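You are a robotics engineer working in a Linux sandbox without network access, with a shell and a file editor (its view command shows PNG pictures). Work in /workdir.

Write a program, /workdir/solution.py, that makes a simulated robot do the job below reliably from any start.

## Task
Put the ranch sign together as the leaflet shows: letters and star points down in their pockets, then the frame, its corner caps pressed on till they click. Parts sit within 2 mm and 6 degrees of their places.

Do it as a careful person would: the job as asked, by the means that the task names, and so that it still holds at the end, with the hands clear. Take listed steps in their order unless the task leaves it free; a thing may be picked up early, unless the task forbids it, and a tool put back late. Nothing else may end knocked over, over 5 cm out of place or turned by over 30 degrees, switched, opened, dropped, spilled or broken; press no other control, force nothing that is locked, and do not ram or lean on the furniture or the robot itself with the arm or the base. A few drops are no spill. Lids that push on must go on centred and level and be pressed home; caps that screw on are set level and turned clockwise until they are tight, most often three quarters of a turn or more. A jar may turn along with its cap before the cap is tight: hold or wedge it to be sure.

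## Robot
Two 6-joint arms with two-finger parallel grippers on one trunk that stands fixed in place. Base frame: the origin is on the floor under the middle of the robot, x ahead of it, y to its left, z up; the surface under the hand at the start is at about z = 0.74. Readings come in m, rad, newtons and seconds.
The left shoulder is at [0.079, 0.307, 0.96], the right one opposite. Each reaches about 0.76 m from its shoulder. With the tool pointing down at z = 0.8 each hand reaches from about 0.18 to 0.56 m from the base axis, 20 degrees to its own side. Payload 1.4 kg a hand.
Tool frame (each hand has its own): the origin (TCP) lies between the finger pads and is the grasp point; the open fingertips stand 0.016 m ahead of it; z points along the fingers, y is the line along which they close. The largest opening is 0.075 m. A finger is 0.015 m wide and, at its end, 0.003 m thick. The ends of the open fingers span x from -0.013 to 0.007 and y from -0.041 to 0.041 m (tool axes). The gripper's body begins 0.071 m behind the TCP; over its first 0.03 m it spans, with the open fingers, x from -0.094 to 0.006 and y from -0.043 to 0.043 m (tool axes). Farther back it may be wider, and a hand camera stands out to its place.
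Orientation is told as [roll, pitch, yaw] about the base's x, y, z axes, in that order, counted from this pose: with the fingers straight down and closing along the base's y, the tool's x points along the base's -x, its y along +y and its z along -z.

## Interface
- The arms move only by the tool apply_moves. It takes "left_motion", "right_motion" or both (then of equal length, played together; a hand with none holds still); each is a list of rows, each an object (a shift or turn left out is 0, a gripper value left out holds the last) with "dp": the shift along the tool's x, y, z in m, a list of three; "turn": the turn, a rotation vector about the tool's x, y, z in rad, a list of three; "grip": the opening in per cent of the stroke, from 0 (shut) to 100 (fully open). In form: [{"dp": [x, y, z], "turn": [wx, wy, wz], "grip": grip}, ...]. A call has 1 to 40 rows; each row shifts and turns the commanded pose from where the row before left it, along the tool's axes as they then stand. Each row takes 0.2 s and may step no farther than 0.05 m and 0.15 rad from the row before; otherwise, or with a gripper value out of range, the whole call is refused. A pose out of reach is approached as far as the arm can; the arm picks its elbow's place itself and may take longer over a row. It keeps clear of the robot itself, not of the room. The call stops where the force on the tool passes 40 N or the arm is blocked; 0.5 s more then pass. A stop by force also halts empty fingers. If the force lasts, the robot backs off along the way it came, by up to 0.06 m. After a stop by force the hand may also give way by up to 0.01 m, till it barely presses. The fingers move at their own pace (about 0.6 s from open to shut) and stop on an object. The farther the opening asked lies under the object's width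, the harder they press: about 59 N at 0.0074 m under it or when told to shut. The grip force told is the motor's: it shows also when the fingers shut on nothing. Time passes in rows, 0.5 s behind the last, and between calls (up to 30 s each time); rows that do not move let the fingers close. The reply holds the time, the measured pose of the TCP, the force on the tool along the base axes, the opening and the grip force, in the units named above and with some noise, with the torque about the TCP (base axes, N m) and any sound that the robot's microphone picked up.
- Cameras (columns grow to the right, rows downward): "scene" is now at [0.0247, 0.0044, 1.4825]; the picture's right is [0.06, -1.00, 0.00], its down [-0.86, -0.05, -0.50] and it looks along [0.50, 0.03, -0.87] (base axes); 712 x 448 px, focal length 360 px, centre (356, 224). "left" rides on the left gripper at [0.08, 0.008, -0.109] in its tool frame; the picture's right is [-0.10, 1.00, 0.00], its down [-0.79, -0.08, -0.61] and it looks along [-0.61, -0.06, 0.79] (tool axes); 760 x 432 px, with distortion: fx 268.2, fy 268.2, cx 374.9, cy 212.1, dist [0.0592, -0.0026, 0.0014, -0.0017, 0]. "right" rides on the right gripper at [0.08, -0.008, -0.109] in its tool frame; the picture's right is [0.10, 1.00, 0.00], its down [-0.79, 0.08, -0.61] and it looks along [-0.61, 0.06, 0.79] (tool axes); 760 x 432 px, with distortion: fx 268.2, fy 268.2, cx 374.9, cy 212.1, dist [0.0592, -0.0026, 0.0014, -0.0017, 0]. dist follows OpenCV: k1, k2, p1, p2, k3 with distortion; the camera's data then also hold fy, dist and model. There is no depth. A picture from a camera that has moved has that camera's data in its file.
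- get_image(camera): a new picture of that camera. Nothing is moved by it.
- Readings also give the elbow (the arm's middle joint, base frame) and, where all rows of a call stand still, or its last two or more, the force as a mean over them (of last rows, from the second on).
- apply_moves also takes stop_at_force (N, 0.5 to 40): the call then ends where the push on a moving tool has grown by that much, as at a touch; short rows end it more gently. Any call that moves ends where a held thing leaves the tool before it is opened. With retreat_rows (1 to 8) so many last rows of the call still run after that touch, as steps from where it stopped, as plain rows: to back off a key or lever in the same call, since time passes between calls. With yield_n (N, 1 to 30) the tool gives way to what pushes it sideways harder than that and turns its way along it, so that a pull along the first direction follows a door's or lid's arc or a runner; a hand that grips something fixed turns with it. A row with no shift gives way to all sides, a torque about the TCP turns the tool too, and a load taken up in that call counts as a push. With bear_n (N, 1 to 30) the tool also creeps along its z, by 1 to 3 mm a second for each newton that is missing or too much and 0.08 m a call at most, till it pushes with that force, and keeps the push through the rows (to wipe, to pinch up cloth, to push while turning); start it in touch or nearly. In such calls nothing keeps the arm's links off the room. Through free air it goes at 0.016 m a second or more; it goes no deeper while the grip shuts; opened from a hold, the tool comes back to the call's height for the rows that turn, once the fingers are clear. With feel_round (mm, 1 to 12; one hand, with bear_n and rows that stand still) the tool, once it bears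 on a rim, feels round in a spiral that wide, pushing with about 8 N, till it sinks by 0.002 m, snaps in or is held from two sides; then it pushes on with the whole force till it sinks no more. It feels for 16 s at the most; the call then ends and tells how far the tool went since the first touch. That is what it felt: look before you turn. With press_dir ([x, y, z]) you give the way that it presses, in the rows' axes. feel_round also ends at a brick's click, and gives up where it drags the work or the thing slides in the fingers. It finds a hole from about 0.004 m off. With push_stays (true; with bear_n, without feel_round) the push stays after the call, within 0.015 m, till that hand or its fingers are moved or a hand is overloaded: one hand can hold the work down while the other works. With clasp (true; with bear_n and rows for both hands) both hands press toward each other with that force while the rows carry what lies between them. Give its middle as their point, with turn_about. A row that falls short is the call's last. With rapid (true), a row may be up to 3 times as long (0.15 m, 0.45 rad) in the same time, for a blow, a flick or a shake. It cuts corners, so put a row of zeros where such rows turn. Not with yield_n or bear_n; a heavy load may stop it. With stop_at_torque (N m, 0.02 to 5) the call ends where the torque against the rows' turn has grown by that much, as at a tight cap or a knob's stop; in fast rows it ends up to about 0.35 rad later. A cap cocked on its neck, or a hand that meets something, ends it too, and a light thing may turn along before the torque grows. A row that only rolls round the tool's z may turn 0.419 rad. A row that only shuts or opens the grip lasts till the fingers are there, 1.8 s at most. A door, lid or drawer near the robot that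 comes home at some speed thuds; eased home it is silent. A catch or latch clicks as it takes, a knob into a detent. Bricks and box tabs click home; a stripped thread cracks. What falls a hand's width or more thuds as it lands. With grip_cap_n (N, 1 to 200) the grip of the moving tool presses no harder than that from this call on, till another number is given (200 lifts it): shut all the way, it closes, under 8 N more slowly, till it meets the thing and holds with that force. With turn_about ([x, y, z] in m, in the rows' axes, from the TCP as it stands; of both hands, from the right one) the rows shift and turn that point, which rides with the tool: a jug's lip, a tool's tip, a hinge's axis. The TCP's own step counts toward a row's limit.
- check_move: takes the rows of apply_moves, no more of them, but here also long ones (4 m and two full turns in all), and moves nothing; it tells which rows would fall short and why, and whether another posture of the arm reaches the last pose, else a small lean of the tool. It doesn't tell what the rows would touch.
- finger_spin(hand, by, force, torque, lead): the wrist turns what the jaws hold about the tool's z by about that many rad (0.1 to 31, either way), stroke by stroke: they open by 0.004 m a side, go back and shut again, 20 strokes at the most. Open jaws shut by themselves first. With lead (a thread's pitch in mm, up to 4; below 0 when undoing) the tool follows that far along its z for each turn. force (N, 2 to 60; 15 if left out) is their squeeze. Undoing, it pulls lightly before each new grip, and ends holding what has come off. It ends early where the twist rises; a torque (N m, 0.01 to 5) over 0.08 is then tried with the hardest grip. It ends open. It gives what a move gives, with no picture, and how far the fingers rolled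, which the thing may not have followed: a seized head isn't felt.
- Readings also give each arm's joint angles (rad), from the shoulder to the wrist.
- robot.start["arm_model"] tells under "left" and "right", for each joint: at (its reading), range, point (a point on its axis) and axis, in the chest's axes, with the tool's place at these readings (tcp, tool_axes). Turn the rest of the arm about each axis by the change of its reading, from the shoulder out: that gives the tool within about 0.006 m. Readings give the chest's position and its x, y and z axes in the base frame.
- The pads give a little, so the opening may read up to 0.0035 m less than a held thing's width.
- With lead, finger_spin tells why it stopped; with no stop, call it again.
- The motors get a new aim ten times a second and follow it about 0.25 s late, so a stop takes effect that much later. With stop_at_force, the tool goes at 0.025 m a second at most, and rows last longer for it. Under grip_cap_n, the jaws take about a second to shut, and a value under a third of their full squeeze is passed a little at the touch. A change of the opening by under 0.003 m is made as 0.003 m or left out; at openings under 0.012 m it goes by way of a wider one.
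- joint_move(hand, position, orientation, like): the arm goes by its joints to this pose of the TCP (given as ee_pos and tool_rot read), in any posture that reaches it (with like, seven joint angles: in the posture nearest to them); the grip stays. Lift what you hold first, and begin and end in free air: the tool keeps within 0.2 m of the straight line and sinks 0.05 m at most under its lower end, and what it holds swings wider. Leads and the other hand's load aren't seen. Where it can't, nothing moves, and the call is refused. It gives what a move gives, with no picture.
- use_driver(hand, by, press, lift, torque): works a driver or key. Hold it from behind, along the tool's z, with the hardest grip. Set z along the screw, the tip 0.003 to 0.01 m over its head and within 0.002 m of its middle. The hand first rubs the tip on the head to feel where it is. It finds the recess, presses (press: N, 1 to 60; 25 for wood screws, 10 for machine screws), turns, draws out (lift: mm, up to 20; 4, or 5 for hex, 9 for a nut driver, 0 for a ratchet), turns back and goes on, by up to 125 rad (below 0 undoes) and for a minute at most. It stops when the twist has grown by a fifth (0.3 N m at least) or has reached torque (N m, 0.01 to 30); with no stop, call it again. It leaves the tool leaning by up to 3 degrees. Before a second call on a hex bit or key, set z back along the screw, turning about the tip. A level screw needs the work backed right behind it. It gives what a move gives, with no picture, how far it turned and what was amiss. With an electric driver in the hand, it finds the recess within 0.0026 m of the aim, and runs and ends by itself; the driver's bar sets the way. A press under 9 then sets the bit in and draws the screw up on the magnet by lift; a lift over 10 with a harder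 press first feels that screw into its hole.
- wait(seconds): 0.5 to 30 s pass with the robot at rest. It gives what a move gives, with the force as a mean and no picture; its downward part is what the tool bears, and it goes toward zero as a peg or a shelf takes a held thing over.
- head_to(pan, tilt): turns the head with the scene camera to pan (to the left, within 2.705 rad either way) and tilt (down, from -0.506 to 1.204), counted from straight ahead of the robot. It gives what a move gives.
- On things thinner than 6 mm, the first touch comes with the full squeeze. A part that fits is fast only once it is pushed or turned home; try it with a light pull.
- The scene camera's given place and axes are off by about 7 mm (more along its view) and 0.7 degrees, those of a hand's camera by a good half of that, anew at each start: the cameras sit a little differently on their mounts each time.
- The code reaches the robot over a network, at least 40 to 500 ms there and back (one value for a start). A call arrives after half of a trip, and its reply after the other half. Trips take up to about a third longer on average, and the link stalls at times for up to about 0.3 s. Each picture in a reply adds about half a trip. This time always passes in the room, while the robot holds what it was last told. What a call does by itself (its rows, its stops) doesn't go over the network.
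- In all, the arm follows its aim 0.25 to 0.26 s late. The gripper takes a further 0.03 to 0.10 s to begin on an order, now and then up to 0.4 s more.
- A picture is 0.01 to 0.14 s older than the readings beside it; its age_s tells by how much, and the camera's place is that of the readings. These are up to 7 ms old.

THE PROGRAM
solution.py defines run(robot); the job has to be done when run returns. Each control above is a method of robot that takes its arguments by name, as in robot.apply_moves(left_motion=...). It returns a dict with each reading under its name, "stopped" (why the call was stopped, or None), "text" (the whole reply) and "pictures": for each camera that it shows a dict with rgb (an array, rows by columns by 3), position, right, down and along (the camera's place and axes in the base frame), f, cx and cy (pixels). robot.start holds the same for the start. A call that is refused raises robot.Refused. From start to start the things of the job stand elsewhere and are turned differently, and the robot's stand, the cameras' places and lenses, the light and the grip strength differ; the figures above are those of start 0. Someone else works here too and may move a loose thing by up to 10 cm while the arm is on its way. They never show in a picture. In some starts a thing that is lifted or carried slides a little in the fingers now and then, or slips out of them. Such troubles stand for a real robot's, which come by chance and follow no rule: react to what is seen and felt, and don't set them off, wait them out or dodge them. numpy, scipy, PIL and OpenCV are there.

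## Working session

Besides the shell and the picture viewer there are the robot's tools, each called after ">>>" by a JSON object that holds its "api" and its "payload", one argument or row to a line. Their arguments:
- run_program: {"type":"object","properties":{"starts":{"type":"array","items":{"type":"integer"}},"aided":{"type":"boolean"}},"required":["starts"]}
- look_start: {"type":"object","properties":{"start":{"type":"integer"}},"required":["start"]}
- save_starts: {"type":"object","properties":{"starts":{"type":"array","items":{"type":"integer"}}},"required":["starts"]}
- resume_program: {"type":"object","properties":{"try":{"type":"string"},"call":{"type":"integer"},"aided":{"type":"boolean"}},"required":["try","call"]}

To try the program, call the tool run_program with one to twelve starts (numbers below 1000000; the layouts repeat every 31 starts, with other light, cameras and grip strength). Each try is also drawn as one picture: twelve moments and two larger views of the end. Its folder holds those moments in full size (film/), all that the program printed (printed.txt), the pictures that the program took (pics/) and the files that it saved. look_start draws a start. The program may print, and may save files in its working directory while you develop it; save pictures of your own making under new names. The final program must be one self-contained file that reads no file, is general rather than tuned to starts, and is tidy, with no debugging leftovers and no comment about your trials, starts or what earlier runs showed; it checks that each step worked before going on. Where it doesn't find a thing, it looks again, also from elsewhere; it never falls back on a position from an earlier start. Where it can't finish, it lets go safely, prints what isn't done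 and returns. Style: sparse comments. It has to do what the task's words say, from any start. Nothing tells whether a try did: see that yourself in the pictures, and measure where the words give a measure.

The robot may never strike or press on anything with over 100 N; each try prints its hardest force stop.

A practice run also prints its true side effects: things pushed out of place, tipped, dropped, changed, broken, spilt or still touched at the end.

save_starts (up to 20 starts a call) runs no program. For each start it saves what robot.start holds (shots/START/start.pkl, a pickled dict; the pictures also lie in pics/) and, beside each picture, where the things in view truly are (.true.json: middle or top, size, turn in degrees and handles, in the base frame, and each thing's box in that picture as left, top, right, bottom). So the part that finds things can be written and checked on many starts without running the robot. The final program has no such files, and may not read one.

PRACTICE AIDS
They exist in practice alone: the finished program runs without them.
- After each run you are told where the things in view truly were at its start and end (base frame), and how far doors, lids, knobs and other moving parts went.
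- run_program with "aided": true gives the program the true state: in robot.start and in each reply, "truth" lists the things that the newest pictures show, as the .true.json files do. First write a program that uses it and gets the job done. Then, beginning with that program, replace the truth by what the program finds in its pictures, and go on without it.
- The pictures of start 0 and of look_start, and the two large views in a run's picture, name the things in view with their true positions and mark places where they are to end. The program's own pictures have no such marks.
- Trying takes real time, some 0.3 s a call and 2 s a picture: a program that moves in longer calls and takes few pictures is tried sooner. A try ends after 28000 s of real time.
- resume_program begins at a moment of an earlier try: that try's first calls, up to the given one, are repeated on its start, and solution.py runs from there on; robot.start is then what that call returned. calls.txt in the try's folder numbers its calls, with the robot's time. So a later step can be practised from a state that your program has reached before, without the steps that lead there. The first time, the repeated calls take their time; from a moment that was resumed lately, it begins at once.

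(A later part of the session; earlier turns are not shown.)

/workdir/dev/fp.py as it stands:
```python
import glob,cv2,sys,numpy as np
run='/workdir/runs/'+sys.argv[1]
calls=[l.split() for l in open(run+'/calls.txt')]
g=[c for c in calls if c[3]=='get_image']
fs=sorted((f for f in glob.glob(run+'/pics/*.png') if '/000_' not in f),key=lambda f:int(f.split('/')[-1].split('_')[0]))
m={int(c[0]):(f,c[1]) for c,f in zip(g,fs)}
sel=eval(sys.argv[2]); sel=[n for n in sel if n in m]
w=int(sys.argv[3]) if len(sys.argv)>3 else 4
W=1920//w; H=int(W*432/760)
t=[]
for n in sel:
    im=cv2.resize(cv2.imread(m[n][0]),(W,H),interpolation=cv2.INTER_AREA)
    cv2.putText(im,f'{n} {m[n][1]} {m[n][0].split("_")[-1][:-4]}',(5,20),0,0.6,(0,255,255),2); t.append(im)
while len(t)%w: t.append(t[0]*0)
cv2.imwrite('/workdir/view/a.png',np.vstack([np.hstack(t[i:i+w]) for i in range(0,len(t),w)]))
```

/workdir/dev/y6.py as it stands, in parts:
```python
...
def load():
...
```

```bash
cd /workdir; python dev/fp.py 060_start252 '[60,63,65,67,69,71,73]' 3; cd runs/060_start252/pics; for n in 081 084 086 088 091; do python - <<E
import json,numpy as np
d=json.load(open('${n}_left.json'))
print('$n',{k:(np.round(v,3).tolist() if isinstance(v,list) else v) for k,v in d.items() if k in('position','along','right','down','age_s')})
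E
done; cd /workdir; cat src/e_arm.py
```

```text
081 {'position': [0.224, 0.182, 1.0], 'right': [0.7, 0.714, -0.009], 'down': [0.566, -0.547, 0.617], 'along': [0.436, -0.437, -0.787], 'age_s': 0.047}
084 {'position': [0.271, 0.092, 0.952], 'right': [0.127, 0.992, 0.009], 'down': [0.814, -0.109, 0.57], 'along': [0.566, -0.065, -0.822], 'age_s': 0.05}
086 {'position': [0.35, 0.161, 0.951], 'right': [0.998, 0.059, -0.037], 'down': [0.069, -0.8, 0.597], 'along': [0.006, -0.598, -0.802], 'age_s': 0.03}
088 {'position': [0.303, 0.139, 0.883], 'right': [0.728, 0.683, 0.067], 'down': [0.22, -0.325, 0.92], 'along': [0.65, -0.654, -0.387], 'age_s': 0.053}
091 {'position': [0.317, 0.212, 0.789], 'right': [0.892, -0.445, 0.076], 'down': [-0.042, 0.086, 0.995], 'along': [-0.449, -0.892, 0.058], 'age_s': 0.031}


# ---------------------------------------------------------------- arms

DOWN = np.diag([-1.0, 1, -1])
UPPER, FORE, BEND, WRIST = 0.264, np.hypot(0.245, 0.06), np.arctan2(0.06, 0.245), 0.074
GRIP = np.array([0.044, 0, 0.1663])
JOINT_LOW = np.array([-1.9, -1.5, 0.0, -1.53, -1.53, -2.05])
JOINT_HIGH = np.array([1.9, 2.05, 2.75, 1.53, 1.53, 2.05])
STROKE, CEILING = 0.075, 0.795


def tool(p, heading=0.0, lean=0.0, bank=0.0):
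    return pose(rz(heading) @ rx(bank) @ ry(-lean) @ DOWN, p)


def forward(q):
    """The tool's pose seen from the shoulder, and gravity's torque on each joint."""
    a, s, e, w, v, r = q
    pitch = np.pi - s - e - w
    elbow = UPPER * np.sin(s)
    wrist = elbow + FORE * np.sin(s + e - BEND)
    hub = np.array([0.02 + wrist + WRIST * np.sin(pitch), 0,
                    UPPER * np.cos(s) + FORE * np.cos(s + e - BEND) - WRIST * np.cos(pitch)])
    link = ry(-pitch)
    R = link @ rx(v) @ DOWN @ rz(r)
    arm = R @ (0.009, 0, 0.056)
    hand, twist = hub[0] - 0.02 + arm[0], np.array([-arm[1], arm[0], 0])
    load = 9.8 * np.array([0, 0.65 * elbow + 0.55 * (elbow + wrist) + 1.3 * hand,
                           0.55 * (wrist - elbow) + 1.3 * (hand - elbow), 1.3 * (hand - wrist),
                           1.3 * twist @ link[:, 0], 1.3 * twist @ R[:, 2]])
    return pose(rz(a) @ R, rz(a) @ (hub + R @ GRIP)), load


def backward(T):
    """Joint angles for tool poses seen from the shoulder, and how much reach is left (m)."""
    R = T[..., :3, :3]
    x, y, z = np.moveaxis(T[..., :3, 3] - R @ GRIP, -1, 0)
    a = np.arctan2(y, x)
    c, s = np.cos(a)[..., None], np.sin(a)[..., None]
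    out, side = c * R[..., 0, :] + s * R[..., 1, :], c * R[..., 1, :] - s * R[..., 0, :]
    pitch = np.arctan2(out[..., 2], -R[..., 2, 2])
    x, z = np.hypot(x, y) - 0.02 - WRIST * np.sin(pitch), z + WRIST * np.cos(pitch)
    fold = np.arccos(np.clip((x * x + z * z - UPPER ** 2 - FORE ** 2) / (2 * UPPER * FORE), -1, 1))
    lift = np.arctan2(x, z) - np.arctan2(FORE * np.sin(fold), UPPER + FORE * np.cos(fold))
    q = [a, lift, fold + BEND, np.pi - pitch - lift - fold - BEND, np.arcsin(side[..., 2].clip(-1, 1)),
         np.arctan2(side[..., 0], side[..., 1])]
    return np.stack(q, -1), UPPER + FORE - np.hypot(x, z)


class Trouble(Exception):
    """A step that went wrong."""


class Link:
    """The robot and its newest readings."""

    def __init__(self, robot):
        self.robot, self.now, self.clicked = robot, robot.start, False

    def call(self, name, **args):
        try:
            self.now = getattr(self.robot, name)(**args)
        except self.robot.Refused as refusal:
            raise Trouble(refusal) from None
        self.clicked |= any(word in str(self.now.get("heard")) for word in ("snap", "click"))
        return self.now

    def picture(self, camera):
        return View(self.robot.get_image(camera=camera)["pictures"][camera])


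class Body:
    """Where an arm truly is, given its joint readings: a Kalman filter fed by the hand's camera.

    The state holds joint offsets, joint flex, the shoulder's place, the lens's place on the hand,
    a remainder that holds only near the present posture, and the place of the part to be taken.
    """

    FLEX = np.array([0, 0.0005, 0.001, 0.008, 0.008, 0.008])
    REST = spread(0.7, 0.7, 0.7, 0.2, 0.2, 0.2)
    NOISE = spread(0.12, 0.12, 0.12, 0.04, 0.04, 0.04)

    def __init__(self, sign):
        self.shoulder, self.lens = np.array([0.06, 0.3 * sign, 0.96]), lens_place(sign)
        self.z = np.r_[np.zeros(6), self.FLEX, np.zeros(18)]
        self.P = np.diag(np.r_[np.full(6, 0.03), 0.7 * self.FLEX + 1e-6, 0.012, 0.012, 0.001,
                               spread(2.3, 2.3, 4.5, 0.25, 0.25, 0.25), self.REST, np.ones(3)] ** 2)
        self.q, self.spot = np.zeros(6), np.eye(4)

    def hand(self, q, z=None):
        z = self.z if z is None else z
        T = forward(q + z[:6] + z[6:12] * forward(q)[1])[0]
        T[:3, 3] += self.shoulder + z[12:15]
        return T @ to_pose(z[21:27])

    def mount(self, z=None):
        return self.lens @ to_pose((self.z if z is None else z)[15:21])

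    def camera(self, z=None):
        return self.hand(self.q, z) @ self.mount(z)

    def mark(self, T, sigma):
        self.spot, self.z[27:], self.P[27:], self.P[:, 27:] = T, 0, 0, 0
        self.P[27:, 27:] = np.diag(sigma[[0, 1, 5]] ** 2)

    def marked(self, z=None):
        x, y, yaw = (self.z if z is None else z)[27:]
        return self.spot @ flat(x, y, 0, yaw)

    def rough(self, T):
        """Readings and spare reach for any number of true tool poses."""
        q, slack = backward(shift(*-(self.shoulder + self.z[12:15])) @ T @ inv(to_pose(self.z[21:27])))
        q = q - self.z[:6]
        return q, np.minimum(slack, (UPPER + FORE) * (1 - np.cos((q[..., 2] - BEND) / 2)))

    def readings(self, T):
        q = aim = self.rough(T)[0]
        for _ in range(2):
            q = aim - self.z[6:12] * forward(q)[1]
        return q

    def arrive(self, q):
        keep = np.exp(-norm(q - self.q) / 0.8)
        fade = np.r_[np.ones(21), np.full(6, keep), np.ones(3)]
        self.q, self.z, self.P = q, self.z * fade, self.P * np.outer(fade, fade)
        self.P[21:27, 21:27] += np.diag((1 - keep ** 2) * self.REST ** 2 + self.NOISE ** 2)

    def slopes(self, seen):
        """How the pose that seen(state) gives changes with the state."""
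        back = inv(seen(self.z))
        return np.array([to_vec(back @ seen(self.z + d)) for d in 1e-5 * np.eye(len(self.z))]).T / 1e-5

    def doubt(self, seen):
        J = self.slopes(seen)
        return J @ self.P @ J.T

    def learn(self, seen, found, noise):
        before = self.z
        for _ in range(3):
            J = self.slopes(seen)
            gain = self.P @ J.T @ np.linalg.inv(J @ self.P @ J.T + noise)
            miss = to_vec(inv(seen(self.z)) @ found)
            self.z = before + gain @ (miss + J @ (self.z - before))
            if norm(miss) < 0.01:
                break
        self.P = self.P - gain @ J @ self.P
        self.P = (self.P + self.P.T) / 2


class Arm:
    """Moves one arm between true poses. The motors' aim leads each joint by its friction and its load."""

    FRICTION = np.array([4.3, 3, 1.5, 3, 5.5, 5.5]) * 0.001
    DRAG = np.array([0, 1.42, 1.35, 4.7, 0, 0]) * 0.001
    SAG = np.array([0, -0.2, -0.55, -1.2, 0, 0]) * 0.001
    STIFFNESS = np.array([80.0, 80, 80, 10, 10, 10])

    def __init__(self, link, side):
        self.link, self.side, self.sign = link, side, 1 if side == "left" else -1
        self.body, self.held, self.grasp, self.taken = Body(self.sign), None, None, None
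        self.take_readings()
        self.rest()

    def rest(self):
        self.aim = self.goal = self.body.q
        self.told, self.play, self.load, self.trim = forward(self.aim)[0], np.zeros(6), np.zeros(6), (0, 0)

    def reading(self, name):
        return self.link.now[self.side + "_" + name]

    def take_readings(self):
        R = Rotation.from_euler("xyz", self.reading("tool_rot")).as_matrix() @ DOWN
        self.body.arrive(backward(pose(R, self.reading("ee_pos") - self.body.shoulder))[0])
        self.width = self.reading("gripper_width")

    @property
    def at(self):
        return self.body.hand(self.body.q)

    def picture(self):
        view = self.link.picture(self.side)
        self.body.arrive(backward(shift(*-self.body.shoulder) @ view.told @ inv(self.body.lens))[0])
        return view

    def send(self, aims, opening=None, **options):
        """Plays joint aims, a row each."""
        rows = []
        for aim in np.clip(aims, JOINT_LOW + 0.01, JOINT_HIGH - 0.01):
            A, B = self.told, forward(aim)[0]
            step = to_vec(inv(A) @ B)
            n = int(max(norm(step[:3]) / 0.049, norm(step[3:]) / 0.148)) + 1
            for k in range(1, n + 1):
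                step = to_vec(inv(self.told) @ between(A, B, k / n)).round(4)
                rows.append({"dp": step[:3].tolist(), "turn": step[3:].tolist()})
                self.told = self.told @ to_pose(step)
            self.aim = aim
        if opening is not None:
            rows[0]["grip"] = float(np.clip(100 * opening / STROKE, 0, 100))
        for k in range(0, len(rows), 40):
            stopped = self.link.call("apply_moves", **{self.side + "_motion": rows[k:k + 40]}, **options)["stopped"]
            self.take_readings()
            if stopped:
                self.rest()
                raise Trouble(stopped)

    def follow(self, path, loads=None, opening=None, trim=(0, 0), **options):
        """Goes through these joint readings, with these torques to spare for what the hand pushes on."""
        aims = []
        for q, load in zip(path, np.zeros((len(path), 6)) if loads is None else loads):
            self.play, self.goal, self.load = np.clip(self.play + (q - self.goal) / 0.001, -1, 1), q, load
            weight = forward(q)[1]
            friction = self.FRICTION + self.DRAG * np.abs(weight - load) + trim[1]
            aims.append(q + trim[0] + self.SAG * weight + self.play * friction + load / self.STIFFNESS)
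        self.trim = trim
        self.send(aims + aims[-1:], opening, **options)
        keep_rest(self, len(path))  #DEV

    def line(self, A, B, pace):
        """Readings along a straight line, slowing toward its end."""
        w = to_vec(inv(A) @ B)
        n = int(np.ceil(max(norm(w[:3]) / pace, norm(w[3:]) / 0.13, 1e-6)))
        parts = list(np.arange(1, n + 1) / n)
        if norm(w[:3]) > 0.008:
            parts[-1:] = [1 - 0.35 / n, 1]
        return [self.body.readings(between(A, B, s)) for s in parts]

    def go(self, T, pace=0.015, **options):
        self.follow(self.line(self.at, T, pace), **options)

    def settle(self, T, share=0.7):
        """Comes down to T once more, allowing for where the joints came to rest; load and friction share the blame."""
        miss, self.goal = share * (self.goal - self.body.q), self.body.q
        friction = np.clip(miss / 2, -0.006, 0.006)
        path = [self.body.readings(shift(z=z) @ T) for z in (0.006, 0.007, 0.004, 0.0015, 0)]
        self.follow(path, trim=(self.trim[0] + miss - friction, self.trim[1] + friction * self.play))

    def lower(self, T, point, height=0.02, leeway=0.0035):
        """Comes straight down to T, once this point of the tool stands right over its place."""
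        above = shift(z=height) @ T
        self.go(above)
        note('over', ((apply(self.at, point) - apply(above, point)) * 1e3).round(1), end=' ')  #DEV
        if norm((apply(self.at, point) - apply(above, point))[:2]) > leeway:
            self.settle(above)
        self.go(T, trim=self.trim)

    def land(self, T, point):
        """Brings this point of the tool to where it is at the pose T, and tells how far off it stays."""
        for k in range(4):
            miss = apply(self.at, point) - apply(T, point)
            note('miss', (miss * 1e3).round(1), end=' ')  #DEV
            if k == 3 or norm(miss) < 0.0024 + 0.0005 * k:
                return norm(miss)
            if miss[2] > 0.005:
                self.lower(T, point, miss[2] + 0.004, 0)
            else:
                self.settle(T, 0.7 / (1 + k))

    def work(self, steps, **options):
        """Plays steps of (rows, the tool's pose, a force to push with, the point of the tool that pushes)."""
        path, loads, last, before = [], [], self.body.hand(self.goal), self.load
        for rows, T, force, point in steps:
            q = self.body.readings(T)
            moves = np.array([apply(self.body.hand(q + d), point) for d in 1e-5 * np.eye(6)])
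            load = (moves - apply(self.body.hand(q), point)) @ force / 1e-5
            for s in np.arange(1, rows + 1) / rows:
                path.append(self.body.readings(between(last, T, s)))
                loads.append(before + s * (load - before))
            last, before = T, load
        self.follow(path, loads, **options)

    def jump(self, T):
        """Goes by the robot's own joint move, which also sets its commanded pose anew."""
        aim = self.body.readings(T)
        told = forward(aim)[0]
        self.link.call("joint_move", hand=self.side, position=(told[:3, 3] + self.body.shoulder).tolist(),
                       orientation=Rotation.from_matrix(told[:3, :3] @ DOWN).as_euler("xyz").tolist())
        self.take_readings()
        self.rest()
        self.aim, self.goal, self.told = aim, aim, told

    def grip(self, opening, force=200):
        """Works the jaws, with most of the lead taken off the joints so that they don't creep."""
        if np.abs(self.play).max() > 0.5:
            self.play = 0.35 * self.play
            self.follow([self.goal], [self.load], trim=self.trim)
        self.send([self.aim], opening, grip_cap_n=force)

    def travel(self, T, blocks, opening=None):
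        """Rises, swings over by the joints and round what stands tall, and comes down at T."""
        body, here = self.body, self.at
        points = HAND_POINTS + HAND_OPENS * max(self.width, opening or 0)
        if self.held:
            points = np.vstack([points, apply(self.grasp, self.held.shape.V)])

        def lifted(A):
            return shift(z=max(0.0, CEILING - apply(A, points)[:, 2].min())) @ A

        def swing(stops):
            poses = [stops[0]]
            for A, B in zip(stops, stops[1:]):
                a, b = body.readings(A), body.readings(B)
                n = int(np.ceil(max(norm(A[:3, 3] - B[:3, 3]) / 0.04, np.abs(b - a).max() / 0.12,
                                    norm(to_vec(inv(A) @ B)[3:]) / 0.13, 1)))
                poses += [lifted(body.hand(a + (b - a) * s)) for s in np.arange(1, n + 1) / n]
            X = np.array([apply(A, points) for A in poses])
            gaps = np.min([block.gap(X).min(1) for block in blocks if block.top > CEILING], 0)
            steps = np.arange(len(poses))
            wanted = np.minimum(np.minimum(gaps[0] + 0.004 * steps, gaps[-1] + 0.004 * steps[::-1]), 0.025)
            return 1000 * max((wanted - gaps).max() - 0.002, 0), poses

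        start, end, rng = lifted(here), lifted(T), np.random.default_rng(0)
        tight, poses = swing([start, end])
        a, b = body.readings(start), body.readings(end)
        for k in range(80):
            if not tight and (k == 0 or k > 20):
                break
            via = body.hand(a + (b - a) * np.repeat(rng.random(2), 3))
            via = lifted(shift(*rng.uniform((-0.15, -0.1, 0), (0.08, 0.1, 0.06))) @ via)
            if np.isfinite(strain(self, via)):
                tight, poses = min((tight, poses), swing([start, via, end]), key=lambda way: 3 * way[0] + len(way[1]))
        if k: note('(via', k, round(tight, 1), ')', end=' ')  #DEV
        path = self.line(here, start, 0.025) if start[2, 3] > here[2, 3] + MM else []
        path += [body.readings(A) for A in poses[1:-1] + [between(poses[-2], end, 0.65), end]]
        if end[2, 3] > T[2, 3] + MM:
            path += self.line(end, T, 0.02)
        self.follow(path, None, opening)
        off = to_vec(inv(T) @ self.at)
        if norm(off[:3]) > 0.008 or norm(off[3:]) > 0.03:
            note('(resync', mmdeg(inv(T) @ self.at), ')')  #DEV
            self.jump(T)
```

View /workdir/view/a.png

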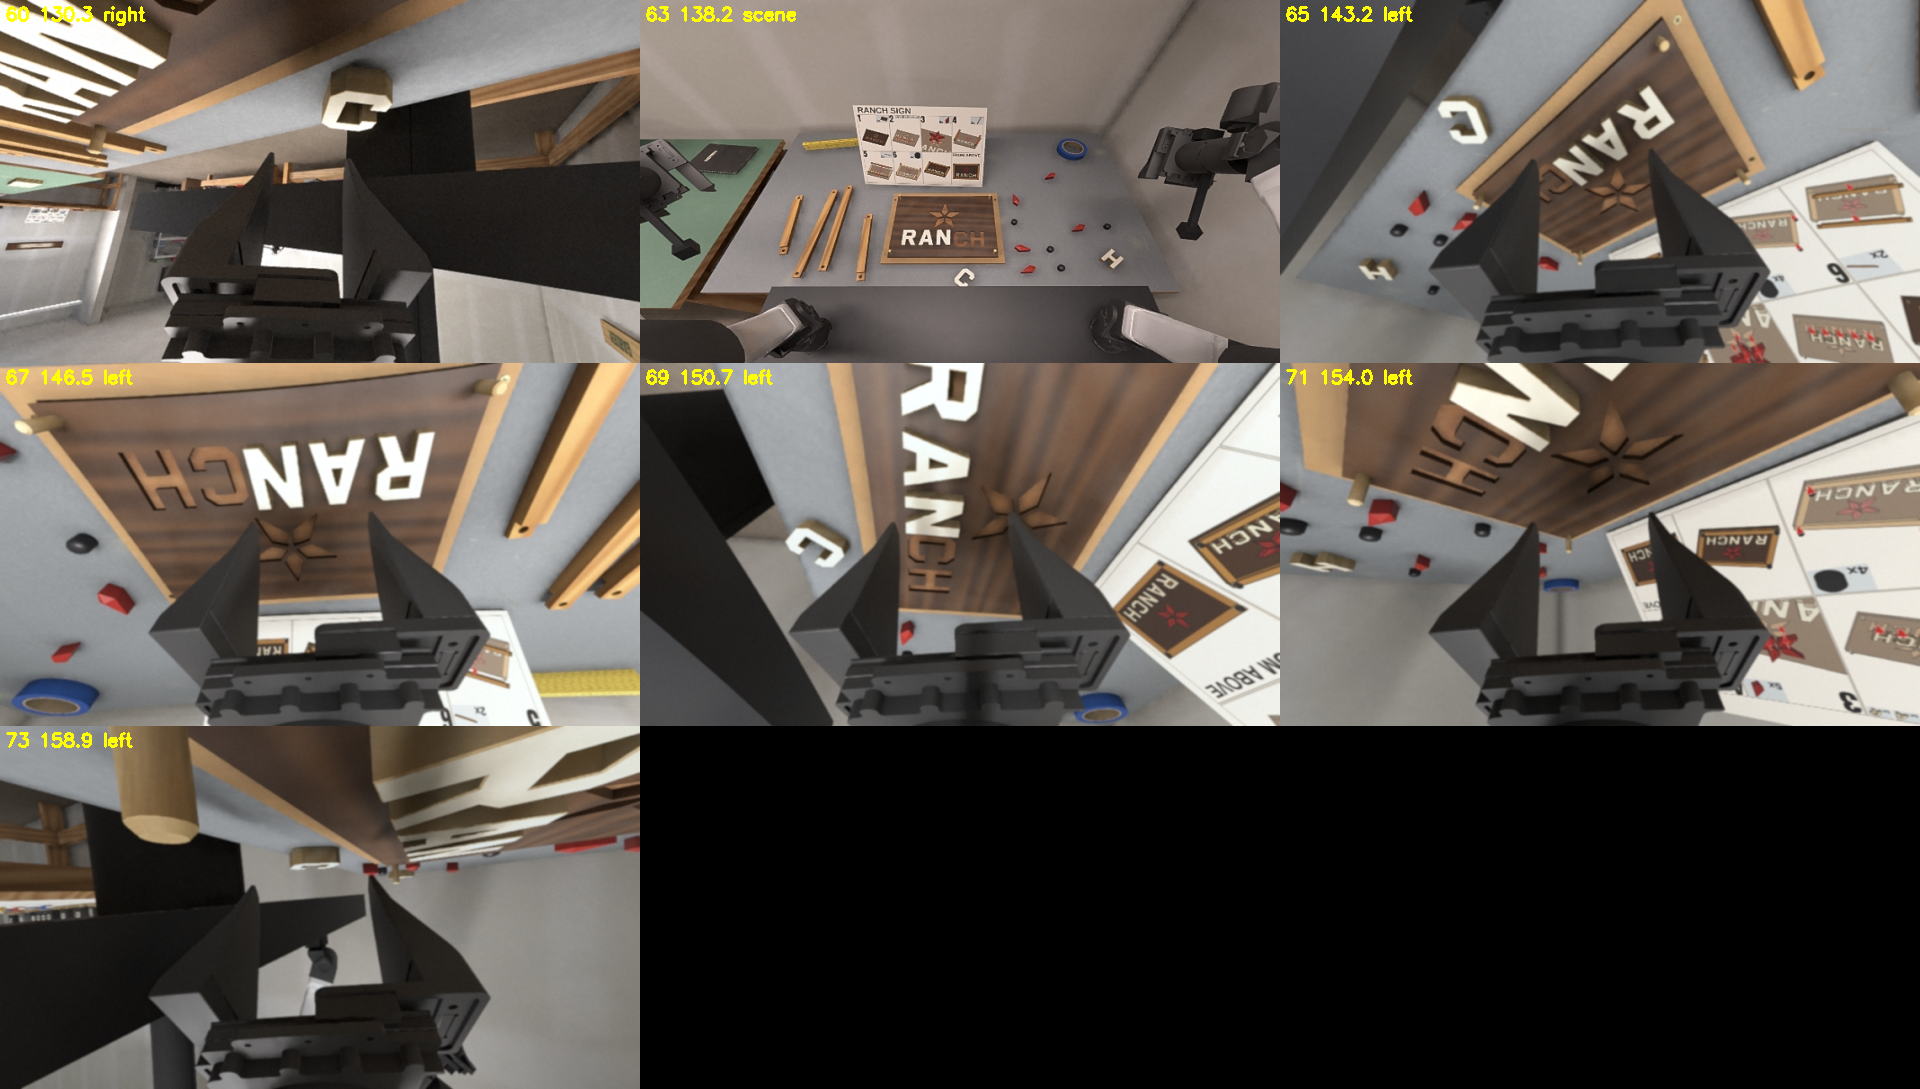

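```bash
cd /workdir; cat src/h_plan.py
```

```text
# ---------------------------------------------------------------- grasps

PAD = np.array([(6.3, 15.5), (-4.5, 15.5), (-17.5, 1.6), (-52, -41), (6.3, -41)])
LEANS = (-30, -15, 0, 10, 20, 28, 35, 41, 46)
RISE, WITHDRAWAL = 0.045, 0.036


def hand_points():
    """Points on the hand (tool axes), and the way each goes as the jaws open."""
    points = []
    for z in (15.5, 12, 8, 4, 0, -6, -16, -30, -45, -60):
        back = np.interp(-z, -PAD[1:4, 1], PAD[1:4, 0])
        thick = np.interp(-z, (-15.5, 12, 54), (2.8, 7.4, 25))
        points += [(x, way * thick, z, way) for x in np.linspace(back, 6.3, 6 if z > -10 else 4) for way in (-1, 1)]
        points += [(x, 0, z, way) for x in (back, 6.3) for way in (-1, 1)]
    points += [(x, y, z, 0) for x in (-94, -45, 6) for y in (-50, 0, 50) for z in (-68, -120)]
    points += [(x, y, z, 0) for x in (66, 98) for y in (-24, 0, 24) for z in (-102, -130)]
    points += [(35, y, -125, 0) for y in (-15, 15)] + [(x, y, -185, 0) for x, y in circle(48, -44, 0, 6)]
    points = np.array(points, float)
    return points[:, :3] * MM, np.outer(points[:, 3], (0, 0.5, 0))


HAND_POINTS, HAND_OPENS = hand_points()
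BULK = np.array([(x, way * y, z) for x, y, z in ((98, 24, -125), (6, 50, -125), (-94, 50, -125), (-44, 0, -230))
                 for way in (-1, 1)]) * MM


class Grasp:
    """A way to hold a part: the tool's pose in the part's frame, from figures in mm and degrees."""

    def __init__(self, x, y, heading, width, cost, tip, top, lean):
        self.lean, self.width, self.cost = lean * DEG, width * MM, cost + (lean / (45 if lean > 0 else 30)) ** 2
        ahead, _, up = apply(tool((0, 0, 0), 0, self.lean), np.insert(PAD, 1, 0, 1)).T
        low = up.min()
        cut = [ahead[k - 1] + (ahead[k] - ahead[k - 1]) * (h - up[k - 1]) / (up[k] - up[k - 1])
               for h in [low + 0.55 * (top - tip)] for k in range(len(up)) if (up[k] > h) != (up[k - 1] > h)]
        self.pinch = np.array([x, y, (tip + top) / 2]) * MM
        self.T = flat(x * MM, y * MM, tip * MM, heading * DEG) @ tool((-np.mean(cut) * MM, 0, -low * MM), 0, self.lean)

    def squeezed(self, seen):
        """The part's pose in the tool's frame once the pads have centred it and turned it square."""
        ideal = inv(self.T)
        point, turn = apply(seen, self.pinch), to_vec(seen @ self.T)[4]
        point[1] = apply(ideal, self.pinch)[1]
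        return pose(ry(turn) @ ideal[:3, :3], point) @ shift(*-self.pinch)


def grasp_table(pinches, tip, top, turns=(0, 180)):
    return [Grasp(x, y, heading + turn, width, cost, tip - 2.5 * (lean > 38), top, lean)
            for x, y, heading, width, cost in pinches for turn in turns for lean in LEANS]


UPRIGHTS = [(0, 0, 90, 40, 0), (14.5, 0, 0, 52, 0.6), (-14.5, 0, 0, 52, 0.6)]
GRASPS = {kind: grasp_table(pinches, 7.5, 18) for kind, pinches in zip(LETTER_KINDS, (
    [(-1, 10, 90, 38, 0.2), (-14.5, 0, 0, 52, 0.6)],
    [(-s * 1.9, -19.8, 90 + s * 15.1, 40.5, 0.3) for s in (-1, 1)],
    UPRIGHTS, [(0, 13, 90, 40, 0.4), (0, -13, 90, 40, 0.4), (0, 0, 0, 52, 0)], UPRIGHTS))}
GRASPS[STAR] = grasp_table([(-s * 1.35, -4, 90 + s * 17.4, 20.8, 0) for s in (-1, 1)], 8, 17.5)
GRASPS[SHORT] = grasp_table([(-65, 0, 0, 22, 0), (-40, 0, 0, 22, 0.5)], 5.5, 16, [0])
GRASPS[LONG] = grasp_table([(-110, 0, 0, 22, 0), (-85, 0, 0, 22, 0.5)], 5.5, 16, [0])
GRASPS[CAP] = grasp_table([(0, 0, 0, 19.8, 0)], 5.5, 12, [0])
GRASPS.update({lie: grasp_table([(0, y, heading, np.ptp(lie.outline[:, 0]) / MM, 0) for y, heading in lie.pinches],
                                7, 17, [0]) for lie in TUMBLED})


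def rolled(lie):
    """A tumbled part's pose when it is held past its balance, with its edge or the finger under it just down."""
    R, finger = ry(-(82 if lie is ON_DOME else 62) * DEG), (lie.outline[:, 0].min() - 0.004, 0, 0.007)
    lowest = np.vstack([lie.shape.V] + [finger] * (lie is not ON_DOME)) @ R[2]
    return pose(R, (0.012, 0, -lowest.min()))


class Entry:
    """A way into a pocket: tilted, one corner first, which then slides against its walls (mm and degrees).

    The part rises from that corner steeply in the direction across, and gently in the direction along.
    """

    def __init__(self, corner, across, along, steep=10, off=3.5):
        self.point, self.across, self.along = (np.array([*v, 0.0]) for v in (np.array(corner) * MM, across, along))
        slope = (steep * self.across + 4 * self.along) * DEG
        self.tilt, self.off = np.array([slope[1], -slope[0], 0]), off * MM
        self.hover, self.cost = self.pose(1, 1, 14, 1), 0
        self.stations = np.array([self.pose(1, 1, -1, 1), np.eye(4)])

    def pose(self, across, along, height, tilt, yaw=0.0):
        """The part's pose in its place's frame; height is the corner's, above the board's face."""
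        spot = self.point + self.off * (across * self.across + along * self.along) + (0, 0, (POCKET + height) * MM)
        return to_pose(np.r_[spot, tilt * self.tilt + (0, 0, yaw * DEG)]) @ shift(*-self.point)


class Threading:
    """A way onto a pin, for the hole whose mouth is at this point of the part (mm and degrees).

    The part comes down pitched, so that the pin's edge dips into the hole and stops it as it slides on.
    """

    def __init__(self, x, z, top, pitch, bank=0):
        self.point, self.top, self.pitch, self.bank = np.array([x, 0, z]) * MM, top * MM, pitch * DEG, bank * DEG
        self.depth, self.way = top - z if abs(bank) <= 5 else 5, np.sign(pitch)
        self.hover, self.cost = self.pose(-3.5, 0, 10, 1), abs(bank) / 4 + (abs(bank) > 5)
        self.stations = np.array([self.pose(0, 0, 0, 1), self.pose(0, 0, -self.depth, 0)])

    def pose(self, x, y, height, tilt, yaw=0.0):
        """The part's pose in its place's frame; height is the mouth's, above the pin's top."""
        spot = (self.point[0] + self.way * x * MM, y * MM, self.top + height * MM)
        return pose(rz(yaw) @ ry(-tilt * self.pitch) @ rx(self.bank), spot) @ shift(*-self.point)


def corner_entries(x, y, signs=((-1, -1), (-1, 1), (1, -1), (1, 1))):
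    return [Entry((a * x, b * y), (-a, 0), (0, -b)) for a, b in signs]


BANKS = (0, 3, -3, 5, -5, 9, -9, 13, -13, 17, -17)
ENTRIES = dict(zip(LETTER_KINDS, (
    corner_entries(20, 26, [(-1, -1), (-1, 1)]) + corner_entries(18, 19, [(1, 1)]),
    [Entry((a * x, -26 * b), (-0.966 * a, -0.26), (-0.26 * a * b, 0.966 * b))
     for a in (-1, 1) for x, b in ((21, 1), (7, -1))],
    corner_entries(20, 26, [(-1, -1), (1, 1)]), corner_entries(20, 18), corner_entries(20, 26))))
ENTRIES[STAR] = [Entry((0, -23.25), (0, 1), (0, 0), 12, 7)]
ENTRIES[SHORT] = [Threading(-103, 0, PIN_TOP, 8, bank) for bank in BANKS]
ENTRIES[LONG] = [Threading(-149, 8, PIN_TOP, 8, bank) for bank in BANKS]
ENTRIES[CAP] = [Threading(0, 0, PIN_TOP - 16, pitch) for pitch in (13, -13)]


# ---------------------------------------------------------------- routes

def room(blocks, T, opening):
    """The hand's clearance at each of these tool poses; what isn't a fingertip is held to a wider berth."""
    X = (HAND_POINTS + HAND_OPENS * np.reshape(opening, (-1, 1, 1))) @ T[:, :3, :3].transpose(0, 2, 1)
    X = X + T[:, None, :3, 3]
    gap, low, high = X[..., 2] - TABLE_Z + 0.002, X.min(1) - 0.02, X.max(1) + 0.02
    for block in blocks:
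        near = ((low < (*block.corners.max(0), block.top)) & (high > (*block.corners.min(0), 0))).all(1)
        gap[near] = np.minimum(gap[near], block.gap(X[near]))
    return (gap - 0.004 * (HAND_POINTS[:, 2] < -0.02)).min(1)


def crowding(gap):
    return np.where(gap < -0.001, np.inf, 2 * np.maximum(1 - gap / 0.004, 0) ** 2)


def strain(arm, T, spare=0.007):
    """What it costs the arm to work at these tool poses; infinite where it can't."""
    behind = (T[..., 0, :3] @ BULK.T).min(-1) + T[..., 0, 3]
    cost = np.maximum((0.21 - behind) / 0.018, 0) ** 2
    for lift in (0, 0.03):
        q, slack = arm.body.rough(shift(z=lift) @ T)
        margin = np.minimum(q - JOINT_LOW, JOINT_HIGH - q).min(-1)
        stretch = np.maximum(1 - slack / 0.04, 0) ** 2 + 5 * np.maximum(1 - slack / 0.02, 0) ** 2
        cramp = np.maximum(1 - margin / 0.25, 0) ** 2
        cost = cost + np.where((slack < spare) | (margin < 0.05), np.inf, stretch + cramp)
    return 0.75 * cost


def rim_of(kind):
    P = hull(kind.outline)
    return np.vstack([np.linspace(a, b, 2 + int(norm(b - a) / 0.012)) for a, b in zip(P, np.roll(P, 1, 0))])


class Move:
    """One carry of a part: to its place, by one of the entries, or (with no place) to a spot on the way."""

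    def __init__(self, part, arm, grasp, start, skew, end, place=None, entries=()):
        self.part, self.arm, self.grasp, self.start, self.skew = part, arm, grasp, start, skew
        self.end, self.place, self.entries, self.hold = end, place, entries, skew @ grasp.T


class Planner:
    """Weighs all ways to bring a part to a place, directly or set down between for another grasp."""

    RELAY, YAWS = 1.5, 18

    def __init__(self, bench, arms, part, sour):
        self.bench, self.part, self.kind, self.blocks = bench, part, part.kind, bench.blocks(part)
        self.holds = [(arm, grasp) for arm in arms for grasp in GRASPS[part.kind]]
        self.arms, self.tools = arms, np.array([grasp.T for _, grasp in self.holds])
        self.widths = np.array([grasp.width for _, grasp in self.holds])
        self.own = np.array([grasp.cost + sour[arm, grasp] for arm, grasp in self.holds])
        self.starts = list(product(twins(part.kind, part.T), self.skews()))
        poses = np.array([T @ skew for T, skew in self.starts])
        self.taking = np.minimum(self.costs(poses, 0.008), self.costs(poses, 0.004) + 3)
        self.taking += [8 * (tilt_of(skew) > 0) + 20 * tilt_of(skew) for _, skew in self.starts]
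        if part.kind not in TUMBLED:
            self.ends = [(place, T) for place in bench.open_places(part.kind)
                         for T in twins(part.kind, bench.goal(part.kind, place))]
            self.entering = self.entry_costs()
            self.placing = self.entering.min((1, 2))

    def skews(self):
        """A far rail may be taken with the hand rolled about it; on a pin it follows the pads only a little."""
        angles = (0,) if self.kind not in RAILS else (0, 4, -4) if self.bench.pinned(self.part) else BANKS
        return [shift(z=0.011) @ pose(rx(angle * DEG)) @ shift(z=-0.011) for angle in angles]

    def costs(self, poses, spare=None):
        """The cost of each hold with the part at each pose; with spare, also of the room round the open hand."""
        T = poses.reshape(-1, 4, 4) @ self.tools[:, None]
        cost = np.vstack([strain(arm, half) for arm, half in zip(self.arms, np.split(T, len(self.arms)))])
        if spare is not None:
            h, k = np.nonzero(np.isfinite(cost))
            cost[h, k] += crowding(room(self.blocks, T[h, k], self.widths[h] + spare))
        return cost.reshape(-1, *poses.shape[:-2])

    def entry_costs(self):
        entries, placed = ENTRIES[self.kind], self.bench.placed(self.kind)
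        poses = np.array([[T @ entry.stations for entry in entries] for _, T in self.ends])
        cost = np.maximum(self.costs(poses[:, :, 0], 0), self.costs(poses[:, :, 1], 0.003))
        cost += np.array([entry.cost for entry in entries])
        cost += np.array([(grasp.lean / (32 * DEG)) ** 2 for _, grasp in self.holds])[:, None, None]
        if self.kind is STAR and placed:
            alone = [all((place + k) % 5 not in placed for k in (-1, 1)) for place, _ in self.ends]
            cost += 2.0 * np.array(alone)[:, None]
        return cost

    def spots(self):
        """Poses on bare table or board, and how unhandy each is."""
        B, cell = self.bench.board, 0.002
        free = np.zeros((500, 700), np.uint8)

        def cells(X):
            return np.round(outline_at(X, inv(B)) / cell + (350, 250)).astype(np.int32)

        def paint(corners, value):
            cv2.fillConvexPoly(free, cells(corners), value)

        for outline, value in ((TABLE, 1), (box(0.179, 0.133), 0), (box(0.160, 0.114), 1)):
            paint(outline_at(outline, B), value)
        for kind in LETTER_KINDS + [STAR]:
            for T in kind.places:
                paint(hull(outline_at(kind.outline, B @ T)), 0)
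        for block in self.blocks[2:]:
            paint(block.corners, 0)
        paint(box(0.21, 1), 0)
        free = cv2.distanceTransform(free, cv2.DIST_L2, 3) * cell
        grid = np.mgrid[-380:381:40, -180:141:40].reshape(2, -1).T * MM
        middles = [xy for xy in outline_at(grid, B) if free[tuple(cells(xy)[::-1])] > 0.025]
        turns = np.array([pose(rz(yaw_of(B) + 2 * np.pi * k / self.YAWS)) for k in range(self.YAWS)])
        poses = np.array([shift(*xy, self.bench.floor(xy)) @ turns for xy in middles])
        at = cells(rim_of(self.kind) @ poses[..., :2, :2].swapaxes(-1, -2) + poses[..., None, :2, 3])
        gap = free[at[..., 1].clip(0, 499), at[..., 0].clip(0, 699)].min(-1)
        away = np.linalg.norm(poses[..., :2, 3] - B[:2, 3], axis=-1)
        murky = (self.kind.whole is CAP) & (poses[..., 2, 3] > TABLE_Z)
        return poses, np.where(gap < 0.012, np.inf, 2 * np.maximum(1 - gap / 0.028, 0) ** 2 + 2 * away + 3 * murky)

    def refuge(self, first, attitude=np.eye(4)):
        """The best hold, given a first cost for each, and the pose to let the part go in with it; or None."""
        poses, unhandy = self.spots()
        far = np.min([np.linalg.norm(poses[..., :2, 3] - arm.body.shoulder[:2], axis=-1) for arm in self.arms], 0)
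        poses = poses @ attitude
        clear = poses.copy()
        clear[..., :2, 3] += WITHDRAWAL * poses[..., :2, 2]
        cost = np.maximum(self.costs(poses), self.costs(clear)) + first[:, None, None]
        cost += unhandy + 30 * np.maximum(np.abs(far - 0.38) - 0.06, 0)
        order = np.argsort(cost, None)[:np.isfinite(cost).sum()]
        for k in range(0, min(len(order), 6000), 300):
            h, spot, yaw = np.unravel_index(order[k:k + 300], cost.shape)
            gaps = [room(self.blocks, T[spot, yaw] @ self.tools[h], self.widths[h] + 0.008) for T in (poses, clear)]
            total = cost[h, spot, yaw] + crowding(np.minimum(*gaps))
            if np.isfinite(total.min()):
                return h[total.argmin()], poses[spot, yaw][total.argmin()]

    def relay(self):
        """The cheapest start of a route by way of one or two spots: (cost, hold, spot's pose)."""
        poses, unhandy = self.spots()
        cost = self.costs(poses) + unhandy / 2
        checked = np.zeros(cost.shape, bool)
        copies = round(2 * np.pi / self.kind.period) if self.kind.period else self.YAWS
        first = self.own + self.taking.min(1) + self.RELAY

        def onward(rest):
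            best = (cost + (self.own + rest)[:, None, None]).min(0)
            return np.tile(best.reshape(len(poses), copies, -1).min(1), copies)

        for _ in range(30):
            twice = (cost + onward(self.placing)).min((1, 2)) + 2 * self.RELAY
            total = cost + onward(np.minimum(self.placing, twice)) + first[:, None, None]
            h, spot, yaw = np.unravel_index(total.argmin(), total.shape)
            if checked[h, spot, yaw] or not np.isfinite(total[h, spot, yaw]):
                break
            hs, yaws = np.nonzero(np.isfinite(cost[:, spot]))
            gaps = room(self.blocks, poses[spot, yaws] @ self.tools[hs], self.widths[hs] + 0.008)
            cost[hs, spot, yaws] += crowding(gaps)
            checked[:, spot] = True
        return total[h, spot, yaw] if checked[h, spot, yaw] else np.inf, h, poses[spot, yaw]

    def move(self, hold, *end):
        return Move(self.part, *self.holds[hold], *self.starts[self.taking[hold].argmin()], *end)

    def by_higher_end(self):
        """A move with no entry, which holds a pinned rail by the end that isn't down; or None."""
        self.taking += [np.inf if T[2, 0] > 0.01 else 0 for T, _ in self.starts]
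        cost = self.own + self.taking.min(1)
        move = self.move(cost.argmin(), None)
        move.place, move.end = self.bench.pinned(Part(self.kind, move.start))
        return move if np.isfinite(cost.min()) else None

    def best(self):
        self.total = 0  #DEV
        if self.kind in TUMBLED:
            way = self.refuge(self.own + self.taking.min(1), rolled(self.kind))
            return way and self.move(*way)
        if not np.isfinite(self.taking.min() + self.placing.min()):
            return None
        direct = self.own + self.taking.min(1) + self.placing
        h = direct.argmin()
        self.total = direct[h]  #DEV
        if direct[h] > (self.own + self.taking.min(1)).min() + (self.own + self.placing).min() + self.RELAY + 0.3:
            cost, hold, spot = self.relay()
            if cost < direct[h]:
                self.total = cost  #DEV
                return self.move(hold, spot)
        if not np.isfinite(direct[h]):
            return None
        k = self.entering[h].min(1).argmin()
        costs = self.entering[h, k]
        entries = [ENTRIES[self.kind][e] for e in np.argsort(costs) if costs[e] < costs.min() + 0.6]
        place, end = self.ends[k]
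        return self.move(h, end, place, entries)


def hidden(blocks, arm, T, point):
    """Whether something tall stands between the hand's camera and a point."""
    X = np.linspace((T @ arm.body.lens)[:3, 3], point, 16)
    return any(block.gap(X).min() < 0.004 for block in blocks if block.top > CEILING)


class Drag:
    """A stroke that draws a part along, with the back of a shut fingertip laid over its far edge.

    A flat finger meets a ridge first; the part then rocks till that edge bears.
    """

    WEDGE = 9.4 * DEG

    def __init__(self, part, arm, heading, length, lean, side, beyond):
        self.part, self.arm, self.out, self.stroke = part, arm, rz(heading)[:, 0], shift(*-length * rz(heading)[:, 0])
        kind, slope = part.kind, np.tan(np.pi / 2 - lean - self.WEDGE)
        ridges = np.linspace(*kind.shape.V[kind.shape.edges[:, :2].T], 17).reshape(-1, 3)
        ahead, aside, up = ((ridges - kind.hub) @ part.T[:3, :3].T @ rz(heading)).T
        k = np.argmax(up + slope * ahead - 0.08 * np.abs(aside))
        edge = np.argmax(up + max(slope, 0.7) * ahead - 0.08 * np.abs(aside) - (np.abs(aside - aside[k]) > 0.004))
        tip = max(ahead[edge] - ahead[k] + beyond, 0.0035) * (self.out - (0, 0, slope))
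        self.touch, self.point = ridges[k], np.array([-1.4, 2.8 * side, 15.5]) * MM
        self.hand = tool(tip, heading + side * np.pi / 2, 0, -side * lean) @ shift(*-self.point)
        bearing = ridges[edge] - np.outer((0.4, 0.5, 0.6, 0.75), up[edge] * self.out @ part.T[:3, :3])
        tips = (Block(kind.outline, 0).beside(bearing) > 0).sum()
        self.cost = (lean / (35 * DEG)) ** 2 + (aside[k] / 0.008) ** 2 + 2 * tips + 600 * (0.006 - beyond)

    @property
    def start(self):
        return shift(*apply(self.part.T, self.touch)) @ self.hand


def best_drag(bench, arms, part):
    """The stroke that best brings a part within reach and into the open, or None."""
    blocks, ways, middle = bench.blocks(part), [], part.T[:3, 3]
    rim, table = np.insert(rim_of(part.kind), 2, 0.002, 1), Block(outline_at(TABLE, bench.board), 0)
    for heading, length in product(np.arange(0, 360, 10) * DEG, (0.05, 0.028)):
        path = np.array([shift(*-s * rz(heading)[:, 0]) for s in np.linspace(0, length, 5)])
        X = np.array([apply(T @ part.T, rim) for T in path])
        gaps = np.min([block.gap(X).min(1) for block in blocks if block.top > middle[2]], 0)
        if gaps.min() < min(gaps[0], 0.002) - MM or table.beside(X[-1]).max() > -0.01:
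            continue
        if len({bench.floor(apply(T, middle)) for T in path}) > 1:
            continue
        for arm in arms:
            way = (middle - arm.body.shoulder)[:2]
            if way @ rz(heading)[:2, 0] < norm(way) - max(2 * (0.78 - norm(way)), 0.1):
                continue
            far = norm((apply(path[-1], middle) - arm.body.shoulder)[:2])
            cost = 3 * max(1 - gaps[-1] / 0.025, 0) ** 2 + 100 * max(far - 0.5, 0) + 20 * (0.05 - length)
            for lean, side, beyond in product((30, 40, 47, 52, 56, 60, 63, 66), (-1, 1), (6, 3.5, -15)):
                drag = Drag(part, arm, heading, length, lean * DEG, side, beyond * MM)
                effort = strain(arm, path @ drag.start, 0.001).max()
                if np.isfinite(effort):
                    ways.append((cost + effort + drag.cost + crowding(room(blocks, path @ drag.start, 0).min())
                                 + 2 * hidden(blocks, arm, drag.start, middle), drag))
    cost, drag = min(ways, key=lambda way: way[0], default=(np.inf, None))
    return drag if np.isfinite(cost) else None


def best_press(bench, arms, part):
    """An arm and a way to set its shut fingertips on a rail's higher end, or None."""
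    x, blocks, ways = np.sign(part.T[2, 0]) * (part.kind.radius / MM - 40), bench.blocks(part), []
    for arm, heading, lean in product(arms, range(0, 360, 30), (0, 10, 20, 30, 40)):
        press = Grasp(x, 0, heading, 0, 0, 16, 17, lean)
        T = part.T @ press.T
        ways.append((press.cost + strain(arm, T) + crowding(room(blocks, T[None], 0)[0]), arm, press))
    cost, *way = min(ways, key=lambda way: way[0])
    return way if np.isfinite(cost) else None


def viewpoint(bench, arms, busy, point, used=()):
    """An arm and a tool pose from which its camera looks aslant at a point, not from the sides used before."""
    ways, blocks = [], bench.blocks()
    for arm, turn, lean, back in product(arms, (0, 0.8, -0.8), (0, 20, 35, 45, 55), (0.075, 0.125)):
        way = point - arm.body.shoulder
        T = tool(point, np.arctan2(way[1], way[0]) + turn, lean * DEG) @ shift(0.02, 0, -back)
        cost = strain(arm, T) + crowding(room(blocks, T[None], STROKE)[0] - 0.01) + 4 * hidden(blocks, arm, T, point)
        cost += abs(turn) + abs(lean - 20) / 30 + 25 * back + 3 * (arm is not busy)
        ways.append((cost + 4 * any(norm(to_vec(inv(T) @ U)[3:]) < 0.6 for U in used), arm, T))
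    cost, arm, T = min(ways, key=lambda way: way[0])
    if not np.isfinite(cost):
        raise Trouble("no hand gets a view of the part")
    return arm, T
```

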